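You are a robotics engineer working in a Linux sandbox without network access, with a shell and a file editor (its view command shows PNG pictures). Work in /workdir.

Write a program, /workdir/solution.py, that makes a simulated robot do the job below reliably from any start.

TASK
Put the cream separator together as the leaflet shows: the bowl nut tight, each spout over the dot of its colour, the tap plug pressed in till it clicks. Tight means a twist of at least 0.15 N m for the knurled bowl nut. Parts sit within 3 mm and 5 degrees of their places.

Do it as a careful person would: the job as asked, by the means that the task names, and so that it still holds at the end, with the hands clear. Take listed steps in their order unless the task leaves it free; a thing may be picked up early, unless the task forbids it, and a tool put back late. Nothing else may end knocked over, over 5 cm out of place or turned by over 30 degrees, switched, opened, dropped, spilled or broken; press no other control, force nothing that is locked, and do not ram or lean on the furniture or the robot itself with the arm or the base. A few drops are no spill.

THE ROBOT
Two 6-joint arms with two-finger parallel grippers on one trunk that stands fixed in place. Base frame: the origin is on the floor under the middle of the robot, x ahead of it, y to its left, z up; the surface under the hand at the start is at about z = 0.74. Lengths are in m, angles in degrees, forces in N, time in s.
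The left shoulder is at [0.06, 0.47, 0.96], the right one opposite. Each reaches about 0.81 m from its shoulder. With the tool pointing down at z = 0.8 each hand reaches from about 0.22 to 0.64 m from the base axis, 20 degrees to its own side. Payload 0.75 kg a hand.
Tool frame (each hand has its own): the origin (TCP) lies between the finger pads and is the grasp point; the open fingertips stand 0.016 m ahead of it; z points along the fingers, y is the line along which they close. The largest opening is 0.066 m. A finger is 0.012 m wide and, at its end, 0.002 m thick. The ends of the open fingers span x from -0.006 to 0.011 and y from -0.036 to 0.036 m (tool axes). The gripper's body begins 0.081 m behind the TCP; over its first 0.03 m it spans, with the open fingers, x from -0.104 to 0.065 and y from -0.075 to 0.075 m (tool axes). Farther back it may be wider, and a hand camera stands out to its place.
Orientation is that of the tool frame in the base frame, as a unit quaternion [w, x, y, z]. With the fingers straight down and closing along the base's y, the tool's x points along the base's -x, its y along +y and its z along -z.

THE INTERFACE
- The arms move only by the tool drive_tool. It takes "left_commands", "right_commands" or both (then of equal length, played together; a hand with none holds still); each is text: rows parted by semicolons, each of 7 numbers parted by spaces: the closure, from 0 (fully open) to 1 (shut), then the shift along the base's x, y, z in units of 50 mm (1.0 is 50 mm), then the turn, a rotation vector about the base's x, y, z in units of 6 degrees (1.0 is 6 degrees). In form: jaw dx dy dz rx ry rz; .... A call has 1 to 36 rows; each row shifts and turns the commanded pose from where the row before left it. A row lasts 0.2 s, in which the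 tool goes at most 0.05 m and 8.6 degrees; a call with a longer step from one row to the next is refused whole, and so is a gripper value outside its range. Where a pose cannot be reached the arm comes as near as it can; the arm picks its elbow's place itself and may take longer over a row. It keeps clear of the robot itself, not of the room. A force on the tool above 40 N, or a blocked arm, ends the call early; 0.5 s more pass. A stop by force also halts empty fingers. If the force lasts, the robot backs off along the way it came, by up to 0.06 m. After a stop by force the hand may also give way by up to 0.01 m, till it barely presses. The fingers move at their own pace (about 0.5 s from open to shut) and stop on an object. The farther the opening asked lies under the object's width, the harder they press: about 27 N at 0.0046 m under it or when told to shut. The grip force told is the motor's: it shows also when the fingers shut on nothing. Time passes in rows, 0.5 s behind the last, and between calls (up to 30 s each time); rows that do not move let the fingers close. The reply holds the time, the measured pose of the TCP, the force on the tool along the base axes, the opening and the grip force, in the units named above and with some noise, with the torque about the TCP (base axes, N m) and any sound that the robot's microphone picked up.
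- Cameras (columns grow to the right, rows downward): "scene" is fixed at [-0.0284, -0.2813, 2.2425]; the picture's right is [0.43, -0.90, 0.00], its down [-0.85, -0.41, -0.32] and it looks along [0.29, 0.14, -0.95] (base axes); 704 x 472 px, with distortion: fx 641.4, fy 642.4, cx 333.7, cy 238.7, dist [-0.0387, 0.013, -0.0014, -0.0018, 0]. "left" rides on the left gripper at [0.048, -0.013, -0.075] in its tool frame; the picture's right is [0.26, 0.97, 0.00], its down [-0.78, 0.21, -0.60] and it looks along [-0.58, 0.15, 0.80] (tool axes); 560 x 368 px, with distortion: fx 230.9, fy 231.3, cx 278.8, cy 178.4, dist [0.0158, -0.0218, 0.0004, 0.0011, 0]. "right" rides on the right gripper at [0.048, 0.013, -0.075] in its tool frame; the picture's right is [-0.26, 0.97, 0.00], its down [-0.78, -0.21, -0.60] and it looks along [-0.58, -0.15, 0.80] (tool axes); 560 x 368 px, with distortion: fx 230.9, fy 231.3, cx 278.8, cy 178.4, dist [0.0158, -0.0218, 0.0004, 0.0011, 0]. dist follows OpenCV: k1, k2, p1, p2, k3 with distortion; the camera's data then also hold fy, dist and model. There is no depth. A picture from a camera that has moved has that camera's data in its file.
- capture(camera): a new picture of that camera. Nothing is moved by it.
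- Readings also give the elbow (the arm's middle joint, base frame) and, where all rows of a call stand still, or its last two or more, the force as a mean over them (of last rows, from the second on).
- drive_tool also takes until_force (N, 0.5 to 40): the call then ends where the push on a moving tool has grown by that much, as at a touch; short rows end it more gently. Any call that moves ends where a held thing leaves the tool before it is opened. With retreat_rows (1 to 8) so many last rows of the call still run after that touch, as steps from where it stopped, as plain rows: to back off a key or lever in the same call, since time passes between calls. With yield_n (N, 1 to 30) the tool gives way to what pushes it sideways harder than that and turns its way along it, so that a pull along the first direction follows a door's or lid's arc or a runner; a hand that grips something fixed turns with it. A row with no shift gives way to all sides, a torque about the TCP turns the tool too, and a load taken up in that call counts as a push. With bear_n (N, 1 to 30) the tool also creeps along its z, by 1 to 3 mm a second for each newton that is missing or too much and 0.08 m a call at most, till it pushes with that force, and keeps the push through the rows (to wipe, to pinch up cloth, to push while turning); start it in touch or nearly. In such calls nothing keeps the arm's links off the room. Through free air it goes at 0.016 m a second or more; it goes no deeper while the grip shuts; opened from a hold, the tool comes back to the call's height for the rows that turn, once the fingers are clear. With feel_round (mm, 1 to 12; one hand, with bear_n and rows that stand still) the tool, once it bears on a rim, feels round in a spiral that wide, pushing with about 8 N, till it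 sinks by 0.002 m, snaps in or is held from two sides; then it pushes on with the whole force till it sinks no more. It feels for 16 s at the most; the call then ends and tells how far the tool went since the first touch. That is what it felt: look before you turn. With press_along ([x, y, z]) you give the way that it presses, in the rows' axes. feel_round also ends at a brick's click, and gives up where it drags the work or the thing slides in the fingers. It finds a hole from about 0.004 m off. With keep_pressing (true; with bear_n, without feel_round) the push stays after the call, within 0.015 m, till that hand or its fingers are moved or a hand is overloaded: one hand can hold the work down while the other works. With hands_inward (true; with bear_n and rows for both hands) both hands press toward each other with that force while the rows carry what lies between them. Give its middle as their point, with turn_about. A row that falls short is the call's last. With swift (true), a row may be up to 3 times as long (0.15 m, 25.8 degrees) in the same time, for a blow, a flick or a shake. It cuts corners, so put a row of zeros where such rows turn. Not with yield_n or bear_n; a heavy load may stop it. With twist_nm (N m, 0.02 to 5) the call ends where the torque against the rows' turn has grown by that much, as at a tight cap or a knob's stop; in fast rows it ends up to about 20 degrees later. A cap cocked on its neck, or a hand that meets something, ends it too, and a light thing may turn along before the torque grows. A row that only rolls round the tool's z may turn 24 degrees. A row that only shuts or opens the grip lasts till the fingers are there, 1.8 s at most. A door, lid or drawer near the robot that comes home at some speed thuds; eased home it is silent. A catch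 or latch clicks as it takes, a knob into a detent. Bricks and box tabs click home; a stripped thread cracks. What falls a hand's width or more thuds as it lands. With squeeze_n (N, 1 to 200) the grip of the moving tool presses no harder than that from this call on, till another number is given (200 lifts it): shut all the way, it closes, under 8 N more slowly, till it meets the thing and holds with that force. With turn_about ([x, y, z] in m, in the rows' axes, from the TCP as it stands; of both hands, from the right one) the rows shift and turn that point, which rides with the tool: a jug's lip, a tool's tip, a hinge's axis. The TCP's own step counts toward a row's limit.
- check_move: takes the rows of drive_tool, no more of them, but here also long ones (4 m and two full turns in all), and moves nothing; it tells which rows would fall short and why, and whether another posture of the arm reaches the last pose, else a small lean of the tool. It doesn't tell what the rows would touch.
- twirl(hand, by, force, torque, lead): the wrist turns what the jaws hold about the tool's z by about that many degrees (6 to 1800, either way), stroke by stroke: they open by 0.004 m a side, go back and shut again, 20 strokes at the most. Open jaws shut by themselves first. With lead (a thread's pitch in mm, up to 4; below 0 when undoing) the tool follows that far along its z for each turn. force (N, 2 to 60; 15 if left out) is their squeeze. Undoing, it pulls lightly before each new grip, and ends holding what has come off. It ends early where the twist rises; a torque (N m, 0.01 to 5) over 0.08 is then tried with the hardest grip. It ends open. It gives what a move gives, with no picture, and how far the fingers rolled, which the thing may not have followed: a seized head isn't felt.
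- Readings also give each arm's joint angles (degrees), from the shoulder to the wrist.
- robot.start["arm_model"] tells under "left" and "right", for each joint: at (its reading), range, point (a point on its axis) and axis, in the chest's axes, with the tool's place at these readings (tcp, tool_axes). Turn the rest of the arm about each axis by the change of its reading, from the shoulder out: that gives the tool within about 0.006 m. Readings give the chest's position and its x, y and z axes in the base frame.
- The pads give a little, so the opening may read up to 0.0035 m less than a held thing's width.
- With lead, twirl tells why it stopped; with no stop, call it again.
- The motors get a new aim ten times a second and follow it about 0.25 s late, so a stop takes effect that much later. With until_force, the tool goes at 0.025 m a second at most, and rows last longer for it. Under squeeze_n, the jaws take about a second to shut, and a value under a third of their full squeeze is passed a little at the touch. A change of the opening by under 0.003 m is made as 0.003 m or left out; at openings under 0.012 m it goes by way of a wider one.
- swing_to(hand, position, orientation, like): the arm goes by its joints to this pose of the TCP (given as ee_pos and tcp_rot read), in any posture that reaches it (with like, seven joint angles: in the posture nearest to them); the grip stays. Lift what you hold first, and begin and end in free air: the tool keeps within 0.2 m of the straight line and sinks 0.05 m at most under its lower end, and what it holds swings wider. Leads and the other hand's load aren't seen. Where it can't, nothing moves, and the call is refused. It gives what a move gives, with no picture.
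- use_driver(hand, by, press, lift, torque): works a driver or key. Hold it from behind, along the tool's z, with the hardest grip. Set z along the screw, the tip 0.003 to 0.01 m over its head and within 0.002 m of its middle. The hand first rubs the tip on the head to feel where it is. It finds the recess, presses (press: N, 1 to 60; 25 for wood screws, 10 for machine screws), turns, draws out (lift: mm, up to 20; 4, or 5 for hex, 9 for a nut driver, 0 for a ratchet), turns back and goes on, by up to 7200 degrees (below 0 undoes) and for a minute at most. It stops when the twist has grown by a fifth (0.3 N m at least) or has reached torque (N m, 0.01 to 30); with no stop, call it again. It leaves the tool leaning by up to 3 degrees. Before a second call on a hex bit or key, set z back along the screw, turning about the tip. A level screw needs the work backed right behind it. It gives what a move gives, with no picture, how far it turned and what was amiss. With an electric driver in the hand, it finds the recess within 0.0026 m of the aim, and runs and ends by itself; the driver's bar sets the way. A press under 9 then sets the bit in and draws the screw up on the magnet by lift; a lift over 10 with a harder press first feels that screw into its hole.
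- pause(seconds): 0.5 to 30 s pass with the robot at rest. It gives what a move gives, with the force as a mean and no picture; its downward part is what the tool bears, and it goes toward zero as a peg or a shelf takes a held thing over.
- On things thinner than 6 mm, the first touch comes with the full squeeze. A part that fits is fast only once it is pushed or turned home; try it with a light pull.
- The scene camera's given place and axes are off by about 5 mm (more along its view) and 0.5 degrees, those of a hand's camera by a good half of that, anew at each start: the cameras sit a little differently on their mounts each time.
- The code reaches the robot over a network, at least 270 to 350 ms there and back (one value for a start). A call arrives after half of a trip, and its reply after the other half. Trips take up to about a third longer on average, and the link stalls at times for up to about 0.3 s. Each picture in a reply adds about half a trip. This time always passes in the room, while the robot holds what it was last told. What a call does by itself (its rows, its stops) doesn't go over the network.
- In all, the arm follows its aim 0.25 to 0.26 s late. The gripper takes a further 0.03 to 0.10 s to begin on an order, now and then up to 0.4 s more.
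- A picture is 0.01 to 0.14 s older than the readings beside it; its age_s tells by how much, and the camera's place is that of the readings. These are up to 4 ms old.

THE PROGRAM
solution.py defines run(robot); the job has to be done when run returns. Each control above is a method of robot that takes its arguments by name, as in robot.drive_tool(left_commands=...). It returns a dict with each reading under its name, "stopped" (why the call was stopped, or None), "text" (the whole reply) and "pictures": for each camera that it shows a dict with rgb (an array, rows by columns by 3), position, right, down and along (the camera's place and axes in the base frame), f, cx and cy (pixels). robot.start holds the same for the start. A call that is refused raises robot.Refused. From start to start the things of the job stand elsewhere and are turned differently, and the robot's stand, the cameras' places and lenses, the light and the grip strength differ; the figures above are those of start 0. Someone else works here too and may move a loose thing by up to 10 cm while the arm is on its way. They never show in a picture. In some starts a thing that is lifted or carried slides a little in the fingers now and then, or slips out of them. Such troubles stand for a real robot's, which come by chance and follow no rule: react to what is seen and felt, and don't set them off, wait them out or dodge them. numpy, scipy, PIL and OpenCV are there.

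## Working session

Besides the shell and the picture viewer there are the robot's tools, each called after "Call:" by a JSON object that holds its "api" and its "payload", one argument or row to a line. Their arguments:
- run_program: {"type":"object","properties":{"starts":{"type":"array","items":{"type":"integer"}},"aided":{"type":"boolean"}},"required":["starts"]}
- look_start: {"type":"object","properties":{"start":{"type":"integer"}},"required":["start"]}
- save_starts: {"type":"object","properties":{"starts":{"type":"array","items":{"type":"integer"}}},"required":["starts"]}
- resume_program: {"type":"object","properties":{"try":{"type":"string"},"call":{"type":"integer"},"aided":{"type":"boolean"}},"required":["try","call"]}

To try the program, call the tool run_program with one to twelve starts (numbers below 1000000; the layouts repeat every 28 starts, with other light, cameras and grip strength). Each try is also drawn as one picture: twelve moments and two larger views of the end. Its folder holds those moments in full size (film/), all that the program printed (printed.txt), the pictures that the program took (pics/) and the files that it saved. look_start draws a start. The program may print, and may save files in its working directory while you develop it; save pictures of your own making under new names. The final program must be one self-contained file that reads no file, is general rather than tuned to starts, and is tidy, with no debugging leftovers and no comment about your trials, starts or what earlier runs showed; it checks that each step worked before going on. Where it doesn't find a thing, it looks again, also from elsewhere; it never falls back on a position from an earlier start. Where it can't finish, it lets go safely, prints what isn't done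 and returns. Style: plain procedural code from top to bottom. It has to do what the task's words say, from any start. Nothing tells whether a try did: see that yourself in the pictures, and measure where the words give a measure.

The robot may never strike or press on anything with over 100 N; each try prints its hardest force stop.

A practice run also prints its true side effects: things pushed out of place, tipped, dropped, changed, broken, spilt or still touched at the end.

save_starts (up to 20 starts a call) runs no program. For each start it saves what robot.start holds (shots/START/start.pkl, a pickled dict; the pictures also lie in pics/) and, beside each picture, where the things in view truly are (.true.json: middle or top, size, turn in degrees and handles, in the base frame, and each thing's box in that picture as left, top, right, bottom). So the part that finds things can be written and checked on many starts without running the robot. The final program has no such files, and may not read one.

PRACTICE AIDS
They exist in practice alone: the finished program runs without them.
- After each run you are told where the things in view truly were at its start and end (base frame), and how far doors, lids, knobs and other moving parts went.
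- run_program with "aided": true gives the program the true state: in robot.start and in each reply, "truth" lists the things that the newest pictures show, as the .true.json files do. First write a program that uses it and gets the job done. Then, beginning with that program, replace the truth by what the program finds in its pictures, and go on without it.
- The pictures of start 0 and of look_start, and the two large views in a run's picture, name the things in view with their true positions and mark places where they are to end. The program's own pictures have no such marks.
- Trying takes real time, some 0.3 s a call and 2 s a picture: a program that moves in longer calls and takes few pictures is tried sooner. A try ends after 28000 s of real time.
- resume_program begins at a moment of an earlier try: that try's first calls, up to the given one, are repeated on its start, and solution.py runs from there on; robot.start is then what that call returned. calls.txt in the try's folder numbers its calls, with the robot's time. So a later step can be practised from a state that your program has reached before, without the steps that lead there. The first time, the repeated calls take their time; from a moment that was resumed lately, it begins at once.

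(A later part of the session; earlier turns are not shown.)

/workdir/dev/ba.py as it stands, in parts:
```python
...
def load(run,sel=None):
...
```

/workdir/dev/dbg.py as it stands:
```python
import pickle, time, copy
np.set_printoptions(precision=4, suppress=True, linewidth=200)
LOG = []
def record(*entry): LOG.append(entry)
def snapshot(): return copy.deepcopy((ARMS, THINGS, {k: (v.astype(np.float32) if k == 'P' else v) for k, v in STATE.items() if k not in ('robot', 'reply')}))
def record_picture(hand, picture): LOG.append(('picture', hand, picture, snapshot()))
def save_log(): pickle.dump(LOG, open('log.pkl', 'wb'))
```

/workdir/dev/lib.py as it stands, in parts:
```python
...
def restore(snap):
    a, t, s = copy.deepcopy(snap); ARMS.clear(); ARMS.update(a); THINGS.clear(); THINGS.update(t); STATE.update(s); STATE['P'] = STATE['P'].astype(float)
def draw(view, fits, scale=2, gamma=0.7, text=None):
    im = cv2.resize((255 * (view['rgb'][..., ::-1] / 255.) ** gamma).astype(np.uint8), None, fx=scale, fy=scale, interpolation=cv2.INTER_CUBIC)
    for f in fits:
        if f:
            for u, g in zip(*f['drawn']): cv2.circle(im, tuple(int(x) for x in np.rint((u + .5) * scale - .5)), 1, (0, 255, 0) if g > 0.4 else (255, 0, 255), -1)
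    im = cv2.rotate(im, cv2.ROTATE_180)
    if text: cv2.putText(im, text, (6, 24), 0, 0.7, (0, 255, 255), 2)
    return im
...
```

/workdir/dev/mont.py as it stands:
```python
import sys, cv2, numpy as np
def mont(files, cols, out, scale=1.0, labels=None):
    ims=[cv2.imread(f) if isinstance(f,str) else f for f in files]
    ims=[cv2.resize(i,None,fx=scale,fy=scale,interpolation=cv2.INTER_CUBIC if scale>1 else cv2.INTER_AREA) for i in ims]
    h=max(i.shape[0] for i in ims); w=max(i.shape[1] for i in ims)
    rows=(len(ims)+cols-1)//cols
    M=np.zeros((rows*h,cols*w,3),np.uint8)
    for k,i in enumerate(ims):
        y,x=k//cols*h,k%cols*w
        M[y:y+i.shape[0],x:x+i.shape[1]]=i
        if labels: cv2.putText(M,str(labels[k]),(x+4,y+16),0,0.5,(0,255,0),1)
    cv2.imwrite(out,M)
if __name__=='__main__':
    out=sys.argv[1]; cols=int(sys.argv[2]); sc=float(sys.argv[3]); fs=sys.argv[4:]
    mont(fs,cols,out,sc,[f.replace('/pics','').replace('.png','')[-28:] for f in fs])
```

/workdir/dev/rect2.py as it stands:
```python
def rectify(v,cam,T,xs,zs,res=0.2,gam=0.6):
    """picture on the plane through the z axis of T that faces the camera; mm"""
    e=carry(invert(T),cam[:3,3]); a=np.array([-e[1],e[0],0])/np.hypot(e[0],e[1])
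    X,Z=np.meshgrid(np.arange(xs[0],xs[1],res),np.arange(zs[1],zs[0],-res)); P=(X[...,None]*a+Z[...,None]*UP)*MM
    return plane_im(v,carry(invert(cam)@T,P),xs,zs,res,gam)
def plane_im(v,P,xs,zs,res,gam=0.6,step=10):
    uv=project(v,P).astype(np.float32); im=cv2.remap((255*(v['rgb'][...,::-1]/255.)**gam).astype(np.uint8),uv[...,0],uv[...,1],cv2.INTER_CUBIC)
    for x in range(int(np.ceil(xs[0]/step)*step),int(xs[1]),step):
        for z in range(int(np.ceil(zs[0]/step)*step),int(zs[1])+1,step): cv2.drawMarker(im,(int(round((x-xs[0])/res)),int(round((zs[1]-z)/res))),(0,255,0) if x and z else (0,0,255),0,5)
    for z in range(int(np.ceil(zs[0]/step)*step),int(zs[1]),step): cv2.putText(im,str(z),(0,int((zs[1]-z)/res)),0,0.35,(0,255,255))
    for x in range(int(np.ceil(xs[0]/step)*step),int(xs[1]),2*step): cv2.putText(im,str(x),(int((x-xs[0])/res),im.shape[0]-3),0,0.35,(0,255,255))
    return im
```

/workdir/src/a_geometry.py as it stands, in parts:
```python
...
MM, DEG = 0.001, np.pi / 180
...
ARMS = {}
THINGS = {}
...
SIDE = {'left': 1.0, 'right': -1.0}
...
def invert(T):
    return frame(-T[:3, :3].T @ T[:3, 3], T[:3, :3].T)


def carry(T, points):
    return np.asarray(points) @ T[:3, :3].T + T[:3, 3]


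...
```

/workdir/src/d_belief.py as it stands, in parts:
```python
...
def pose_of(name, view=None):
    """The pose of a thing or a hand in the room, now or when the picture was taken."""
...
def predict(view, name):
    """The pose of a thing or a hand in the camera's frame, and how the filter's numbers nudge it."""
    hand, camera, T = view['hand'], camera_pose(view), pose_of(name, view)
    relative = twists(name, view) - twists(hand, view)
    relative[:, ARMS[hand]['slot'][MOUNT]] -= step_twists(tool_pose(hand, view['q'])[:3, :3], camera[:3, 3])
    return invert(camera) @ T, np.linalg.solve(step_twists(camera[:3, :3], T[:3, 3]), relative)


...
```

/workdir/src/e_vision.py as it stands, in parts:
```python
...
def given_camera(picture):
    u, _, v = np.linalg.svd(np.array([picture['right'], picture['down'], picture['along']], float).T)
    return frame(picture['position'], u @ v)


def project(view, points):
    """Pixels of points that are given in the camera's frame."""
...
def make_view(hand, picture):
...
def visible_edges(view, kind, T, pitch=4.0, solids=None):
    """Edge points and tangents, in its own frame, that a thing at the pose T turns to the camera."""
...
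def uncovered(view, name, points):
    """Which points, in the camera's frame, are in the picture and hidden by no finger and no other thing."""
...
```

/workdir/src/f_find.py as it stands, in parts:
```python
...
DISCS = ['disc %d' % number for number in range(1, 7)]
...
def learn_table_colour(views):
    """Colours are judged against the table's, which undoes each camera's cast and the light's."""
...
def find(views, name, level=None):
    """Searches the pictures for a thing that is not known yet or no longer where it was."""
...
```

```bash
cd /workdir; cat >> dev/lib.py <<'E'
def load_log(run): return pickle.load(open(glob.glob(f'/workdir/runs/{run}')[0] + '/log.pkl', 'rb'))
def survey_views(L, n=12):
    P = [e for e in L if e[0] == 'picture'][:n]; restore(P[0][3]); V = []
    for e in P:
        for h in SIDE: ARMS[h]['q'] = e[3][0][h]['q']; ARMS[h]['width'] = e[3][0][h]['width']
        V.append(make_view(e[1], e[2]))
    return V
def overlay(view, names=None, scale=2, text=None, gamma=0.7):
    fits = []
    for name in names or THINGS:
        if THINGS[name]['lost']: continue
        T = predict(view, name)[0]
        if T[2, 3] < -0.1 or np.linalg.norm(T[:3, 3]) > 0.6: continue
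        p, t = visible_edges(view, THINGS[name]['kind'], T); p = p[uncovered(view, name, carry(T, p))]
        fits.append({'drawn': (project(view, carry(T, p)), np.ones(len(p)))})
    return draw(view, fits, scale, gamma, text)
E
cat > dev/t6.py <<'E'
exec(open('dev/lib.py').read())
for run in sys.argv[1:]:
    L=load_log(run); V=survey_views(L); learn_table_colour(V); t0=time.time(); LOG.clear()
    for name in ['stand','blue spout','yellow spout','ring','top disc']+DISCS+['tank','chamber','hood','base','float','nut','holder','plug']:
        t1=time.time(); ok=find(V,name); e=[e for e in LOG if e[0]=='find'][-1]
        print('%-12s'%name,ok,pose_of(name)[:3,3].round(4),'yaw %.0f'%np.degrees(np.arctan2(*pose_of(name)[1::-1,0])),[(float(a),*map(float,b)) if np.linalg.norm(b-pose_of(name)[:2,3])>.03 else float(a) for a,b in e[2]],'%.1fs'%(time.time()-t1))
    print(time.time()-t0)
    mont([overlay(v) for v in V],4,'tmp/m.png',0.4)
E
python dev/t6.py 008_start7
```

```text
stand        True [ 0.3618 -0.0612  0.74  ] yaw -0 [0.51, 0.46, 0.34, (0.25, 0.28, -0.126), (0.31, 0.477, -0.039), (0.16, 0.362, -0.127)] 0.8s
blue spout   True [ 0.2577 -0.2157  0.74  ] yaw -16 [0.66, 0.38, 0.42, 0.38, 0.29] 0.4s
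yellow spout True [ 0.3092 -0.4479  0.74  ] yaw 162 [0.7, 0.74, 0.35, (0.29, 0.309, -0.404), (0.21, 0.341, 0.133), 0.42] 0.7s
ring         True [0.2531 0.4085 0.7579] yaw 0 [(0.63, 0.22, 0.402), 0.79, (0.21, 0.557, -0.161), (0.0, 0.48, -0.031), (0.28, 0.536, -0.019), (0.0, 0.545, -0.039)] 0.3s
top disc     True [0.3326 0.1369 0.7584] yaw -0 [0.67, 0.7, 0.73, (0.31, 0.403, 0.365), (0.31, 0.403, 0.365), 0.32] 0.4s
disc 1       True [0.2494 0.3207 0.7589] yaw -0 [(0.74, 0.336, 0.316), 0.81, (0.76, 0.345, 0.409), (0.76, 0.249, 0.23), (0.76, 0.343, 0.409), (0.7, 0.34, 0.317)] 1.1s
disc 2       True [0.2417 0.14   0.7588] yaw -0 [(0.74, 0.336, 0.316), (0.77, 0.345, 0.409), (0.72, 0.249, 0.23), (0.77, 0.343, 0.409), (0.7, 0.34, 0.317), 0.89] 0.1s
disc 3       True [0.3463 0.4069 0.7588] yaw -0 [(0.75, 0.336, 0.316), 0.77, (0.72, 0.249, 0.23), 0.77, (0.7, 0.34, 0.317), 0.77] 0.1s
disc 4       True [0.2465 0.2304 0.759 ] yaw -0 [(0.74, 0.336, 0.316), 0.74, (0.7, 0.34, 0.317), 0.86, (0.67, 0.34, 0.226), (0.7, 0.342, 0.315)] 0.1s
disc 5       True [0.3416 0.3169 0.7588] yaw 0 [0.74, 0.7, (0.66, 0.34, 0.226), 0.69, (0.39, 0.486, 0.33), (0.34, 0.495, 0.315)] 0.1s
disc 6       True [0.3372 0.2258 0.7589] yaw -0 [0.66, (0.38, 0.486, 0.33), (0.34, 0.495, 0.315), (0.43, 0.495, 0.313), (0.43, 0.495, 0.315), (0.34, 0.495, 0.311)] 0.1s
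tank         True [ 0.5019 -0.4693  0.7399] yaw -0 [0.71, 0.66, 0.58, 0.74, 0.78, 0.72] 1.7s
chamber      True [ 0.4869 -0.2522  0.74  ] yaw -0 [0.67, 0.63, 0.61, 0.67, 0.65, (0.27, 0.498, 0.321)] 1.7s
hood         True [0.5135 0.2238 0.74  ] yaw 0 [0.79, 0.78, 0.8, 0.8, (0.13, 0.495, 0.334), (0.42, 0.783, 0.121)] 1.2s
base         True [0.4875 0.0931 0.74  ] yaw -0 [0.64, 0.61, 0.62, 0.67, (0.26, 0.503, 0.319), (0.27, 0.5, 0.321)] 1.8s
float        True [0.4968 0.3201 0.7401] yaw -0 [0.59, 0.64, 0.54, 0.58, 0.44, 0.62] 1.0s
nut          True [0.4311 0.3616 0.74  ] yaw -0 [0.82, 0.84, 0.8, 0.74, (0.0, 0.345, 0.095), 0.79] 0.3s
holder       False [0.722 0.125 0.74 ] yaw 0 [(0.39, 0.513, -0.124), (0.35, 0.735, 0.433), (0.23, 0.328, -0.191), (0.42, 0.699, 0.472), (0.0, 0.549, -0.067), 0.46] 1.8s
plug         False [0.5277 0.0049 0.7466] yaw 10 [0.29, 0.44, (0.33, 0.661, 0.334), (0.01, 0.615, -0.488), 0.23, (0.31, 0.583, 0.324)] 8.2s
21.73771357536316
```

View /workdir/tmp/m.png

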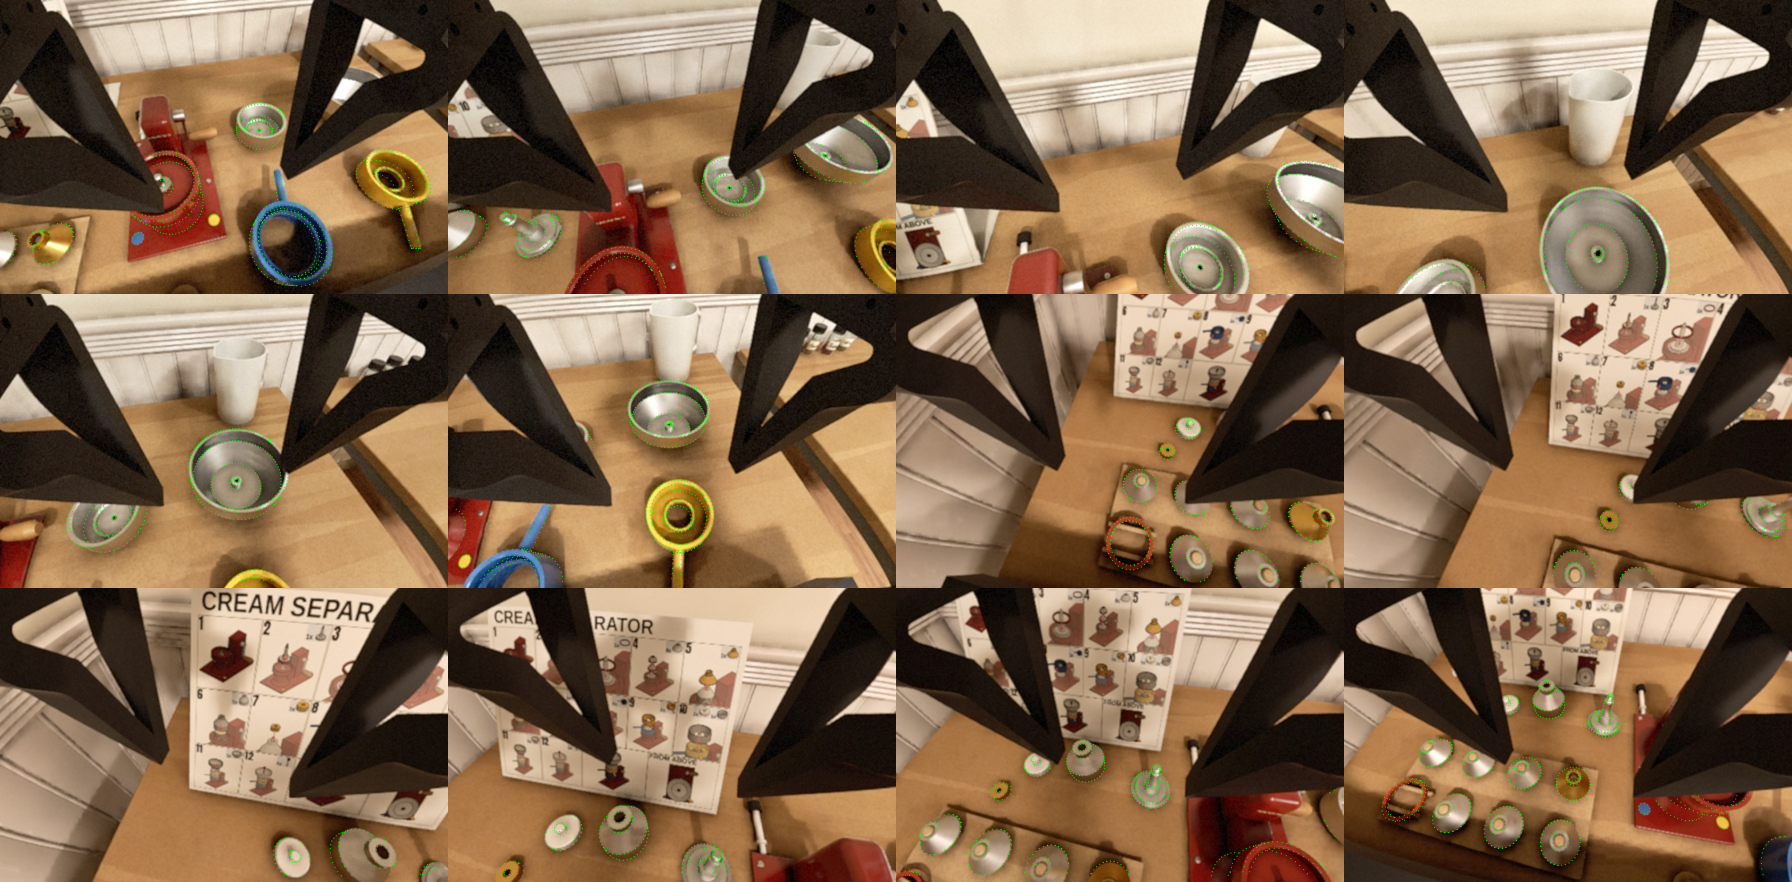

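```bash
cd /workdir; python dev/t6.py 008_start2 008_start18 | cut -c1-190; python - <<'E'
exec(open('dev/lib.py').read())
ims=[]
for r in ('008_start2','008_start18','008_start7'):
    p=load_log(r)[-1][1]; ims.append(p['rgb'][...,::-1].copy())
mont(ims,2,'tmp/m.png',1.1)
for s in range(28):
    o={}
    for cam in ('scene','left','right'):
        for t in json.load(open(f'shots/{s}/pics/000_{cam}.true.json'))['things']:
            if 'tap' in t['name']: o[t['name']]=(t['centre'],t['yaw'],t['tilt'])
    if o: print(s,o)
E
```

```text
stand        True [ 0.4538 -0.047   0.74  ] yaw 0 [0.49, 0.6, 0.46, 0.48, 0.6, (0.41, 0.521, -0.033)] 0.9s
blue spout   True [ 0.324  -0.1989  0.74  ] yaw -18 [0.61, 0.72, 0.61, 0.25, 0.32, 0.35] 0.4s
yellow spout True [ 0.2917 -0.3578  0.74  ] yaw -91 [0.78, 0.78, 0.76, 0.76, 0.76, 0.79] 0.6s
ring         True [0.2813 0.3514 0.758 ] yaw -0 [0.73, 0.86, 0.73, 0.67, (0.0, 0.705, -0.017), 0.43] 0.4s
top disc     True [0.4083 0.0947 0.7587] yaw -0 [0.86, 0.69, 0.57, (0.25, 0.538, 0.214), (0.25, 0.536, 0.217), (0.19, 0.551, 0.214)] 0.3s
disc 1       True [0.3837 0.2738 0.759 ] yaw -0 [(0.81, 0.295, 0.262), (0.8, 0.368, 0.365), (0.71, 0.308, 0.172), 0.85, (0.78, 0.306, 0.172), (0.81, 0.37, 0.365)] 1.1s
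disc 2       True [0.2944 0.2615 0.7589] yaw -0 [0.81, (0.8, 0.368, 0.365), (0.71, 0.308, 0.172), (0.78, 0.306, 0.172), (0.8, 0.37, 0.365), (0.77, 0.317, 0.083)] 0.1s
disc 3       True [0.3719 0.3634 0.7589] yaw 0 [0.8, (0.71, 0.308, 0.172), (0.77, 0.306, 0.172), 0.81, (0.77, 0.317, 0.083), (0.78, 0.396, 0.185)] 0.1s
disc 4       True [0.3078 0.1715 0.7586] yaw -0 [0.71, 0.78, (0.77, 0.317, 0.083), (0.78, 0.396, 0.185), (0.54, 0.395, 0.183), (0.56, 0.395, 0.183)] 0.1s
disc 5       True [0.398  0.1837 0.7591] yaw 0 [(0.77, 0.317, 0.083), 0.78, 0.55, 0.53, (0.74, 0.319, 0.083), (0.43, 0.395, 0.476)] 0.1s
disc 6       True [0.3207 0.0829 0.7587] yaw 0 [0.77, 0.74, (0.45, 0.395, 0.476), (0.44, 0.395, 0.464), (0.6, 0.587, 0.119), (0.4, 0.401, 0.471)] 0.1s
tank         True [ 0.5607 -0.4983  0.74  ] yaw 0 [0.83, 0.89, 0.89, (0.27, 0.695, 0.12), (0.25, 0.695, 0.153), (0.24, 0.701, 0.367)] 1.5s
chamber      True [ 0.6939 -0.1834  0.74  ] yaw -0 [0.73, 0.73, 0.71, 0.71, 0.71, 0.74] 1.4s
hood         True [0.5495 0.4332 0.7401] yaw 0 [0.83, 0.83, 0.83, 0.86, 0.85, 0.83] 1.1s
base         True [0.6005 0.1245 0.74  ] yaw 0 [0.76, 0.72, 0.71, 0.71, 0.72, 0.72] 1.8s
float        True [0.4021 0.4759 0.74  ] yaw -0 [0.64, 0.66, 0.64, 0.32, 0.64, 0.64] 0.9s
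nut          True [0.5822 0.2269 0.74  ] yaw 0 [0.87, 0.87, 0.9, 0.87, (0.22, 0.413, -0.112), (0.2, 0.419, -0.113)] 0.3s
holder       True [ 0.311  -0.0481  0.74  ] yaw 0 [0.78, 0.8, (0.0, 0.602, 0.439), (0.37, 0.511, -0.249), (0.25, 0.58, 0.5), (0.27, 0.199, -0.471)] 1.9s
plug         True [ 0.5656 -0.2616  0.7461] yaw 168 [0.68, 0.76, 0.39, 0.69, 0.39, 0.36] 7.9s
20.803077459335327
stand        True [0.4023 0.1007 0.74  ] yaw 0 [0.64, 0.72, 0.44, (0.24, 0.358, 0.151), (0.3, 0.534, 0.063), (0.18, 0.315, 0.073)] 1.0s
blue spout   True [ 0.2672 -0.0956  0.74  ] yaw -6 [0.61, 0.55, 0.37, 0.61] 0.3s
yellow spout True [ 0.3246 -0.2907  0.7401] yaw -88 [0.66, 0.72, 0.64, 0.66, 0.46, 0.63] 0.8s
ring         True [0.3001 0.5195 0.7581] yaw -0 [0.81, 0.61, 0.76, (0.0, 0.636, 0.09), 0.8, 0.81] 0.3s
top disc     True [0.3923 0.249  0.7586] yaw 0 [0.84, 0.74, 0.74, 0.85, 0.85, (0.3, 0.574, 0.207)] 0.4s
disc 1       True [0.3025 0.2489 0.7587] yaw -0 [(0.75, 0.302, 0.43), (0.69, 0.301, 0.429), (0.79, 0.302, 0.339), 0.82, (0.73, 0.302, 0.339), 0.85] 1.1s
disc 2       True [0.3042 0.3408 0.7587] yaw 0 [(0.75, 0.302, 0.43), (0.7, 0.301, 0.429), 0.79, 0.71, (0.69, 0.395, 0.518), (0.69, 0.395, 0.337)] 0.1s
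disc 3       True [0.3949 0.4311 0.7586] yaw 0 [(0.76, 0.302, 0.43), (0.71, 0.301, 0.429), (0.69, 0.395, 0.518), (0.69, 0.395, 0.337), 0.77, 0.77] 0.1s
disc 4       True [0.305  0.4314 0.7587] yaw 0 [0.76, 0.71, (0.7, 0.395, 0.518), (0.69, 0.395, 0.337), 0.81, (0.78, 0.395, 0.34)] 0.1s
disc 5       True [0.3958 0.34   0.759 ] yaw -0 [(0.7, 0.395, 0.518), 0.7, 0.78, 0.78, 0.71, (0.7, 0.394, 0.519)] 0.1s
disc 6       True [0.3972 0.5224 0.7588] yaw -0 [0.71, 0.7, 0.83, (0.46, 0.561, -0.088), (0.45, 0.477, 0.249), (0.47, 0.485, 0.248)] 0.1s
tank         True [ 0.5356 -0.2813  0.74  ] yaw -0 [0.6, 0.6, 0.6, 0.59, 0.57, 0.76] 1.5s
chamber      True [ 0.5636 -0.0891  0.74  ] yaw 0 [0.65, 0.52, 0.67, 0.6, 0.63, 0.63] 1.5s
hood         True [0.489  0.3768 0.74  ] yaw -0 [0.83, 0.84, 0.84, 0.88, 0.83, (0.48, 0.494, 0.26)] 1.1s
base         True [0.4919 0.2583 0.74  ] yaw -0 [0.68, 0.67, 0.68, 0.66, 0.74, 0.69] 1.7s
float        True [0.4372 0.6177 0.74  ] yaw -0 [0.64, 0.65, 0.64, 0.65, (0.47, 0.695, 0.32), (0.49, 0.745, 0.432)] 0.8s
nut          True [0.6018 0.2135 0.74  ] yaw -0 [0.83, 0.83, 0.91, 0.92, 0.06, 0.13] 0.3s
holder       True [0.2583 0.0983 0.74  ] yaw 0 [0.9, 0.72, (0.13, 0.545, 0.367), (0.0, 0.549, 0.368), (0.18, 0.545, 0.362), (0.0, 0.55, 0.365)] 1.8s
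plug         True [0.2863 0.0992 0.7459] yaw 95 [0.72, 0.77, 0.84, 0.49, 0.46, 0.77] 7.3s
20.211239337921143
11 {'tap plug': ([0.324, -0.106, 0.754], 145.0, 93)}
20 {'tap stand': ([0.31, 0.0, 0.75], -90.0, 0)}
```

View /workdir/tmp/m.png

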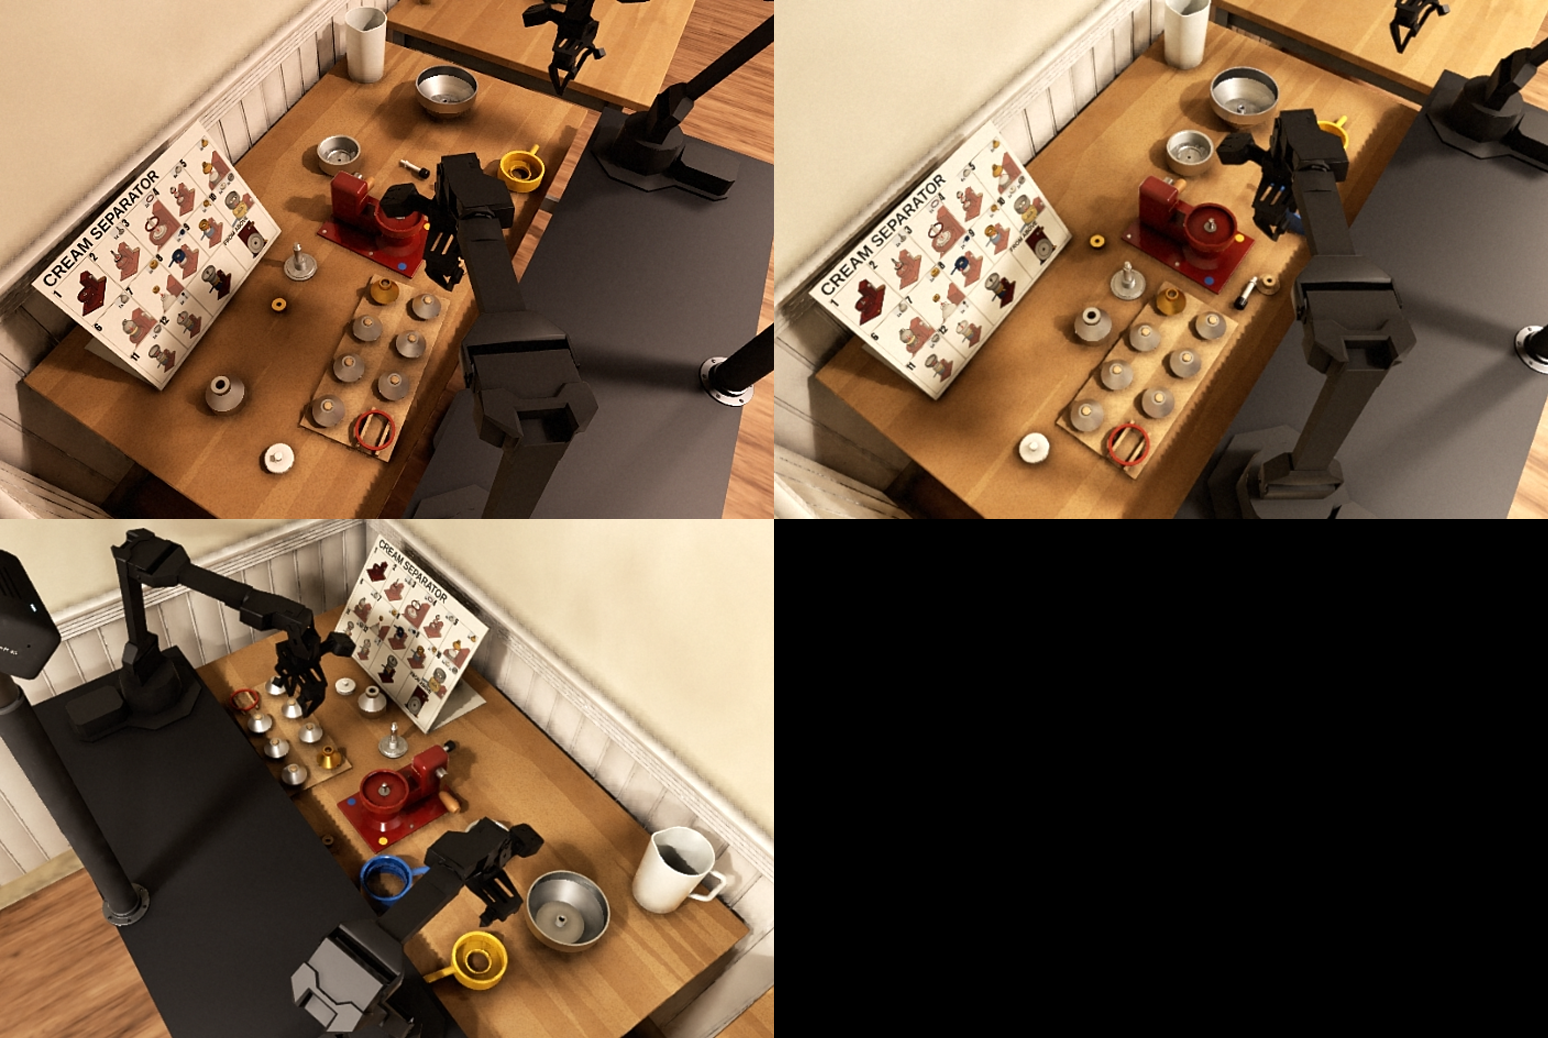

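```bash
cd /workdir; grep -h -o '{"name": "draining[^}]*}' shots/*/pics/*.true.json | head -3;  cat shots/*/pics/*.true.json | grep -o '"name": "[^"]*"' | sort | uniq -c; cat > dev/t7.py <<'E'
exec(open('dev/lib.py').read()); exec(open('dev/rect2.py').read())
ims=[]
for r,st in (('008_start2',(.455,-.05)),('008_start18',(.405,.1)),('008_start7',(.355,-.06)),('005_start0',(.405,-.1))):
    e=load_log(r)[-1]; p=e[1] if e[0]=='scene' else e[2]['pictures']['scene']
    v={'rgb':p['rgb'],'dist':p['dist'],'focal':np.array([p['f'],p['fy']]),'centre':np.array([p['cx'],p['cy']])}
    Y,X=np.meshgrid(np.arange(850,-850,-2.),np.arange(500,-300,-2.)); P=np.stack([X*MM+st[0],Y*MM+st[1],0*X+.74],-1)
    ims.append(plane_im(v,carry(invert(given_camera(p)),P),(-850,850),(-300,500),2,0.8,100))
mont(ims,2,'tmp/m.png')
E
python dev/t7.py
```

```text
     87 "name": "bowl base"
     90 "name": "bowl hood"
     90 "name": "brass top disc"
    540 "name": "cone disc"
     90 "name": "cream spout"
     90 "name": "float chamber"
     87 "name": "knurled bowl nut"
     90 "name": "milk float"
     90 "name": "milk tank"
     90 "name": "sealing ring"
     90 "name": "skim milk spout"
      3 "name": "tap plug"
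      3 "name": "tap stand"
```

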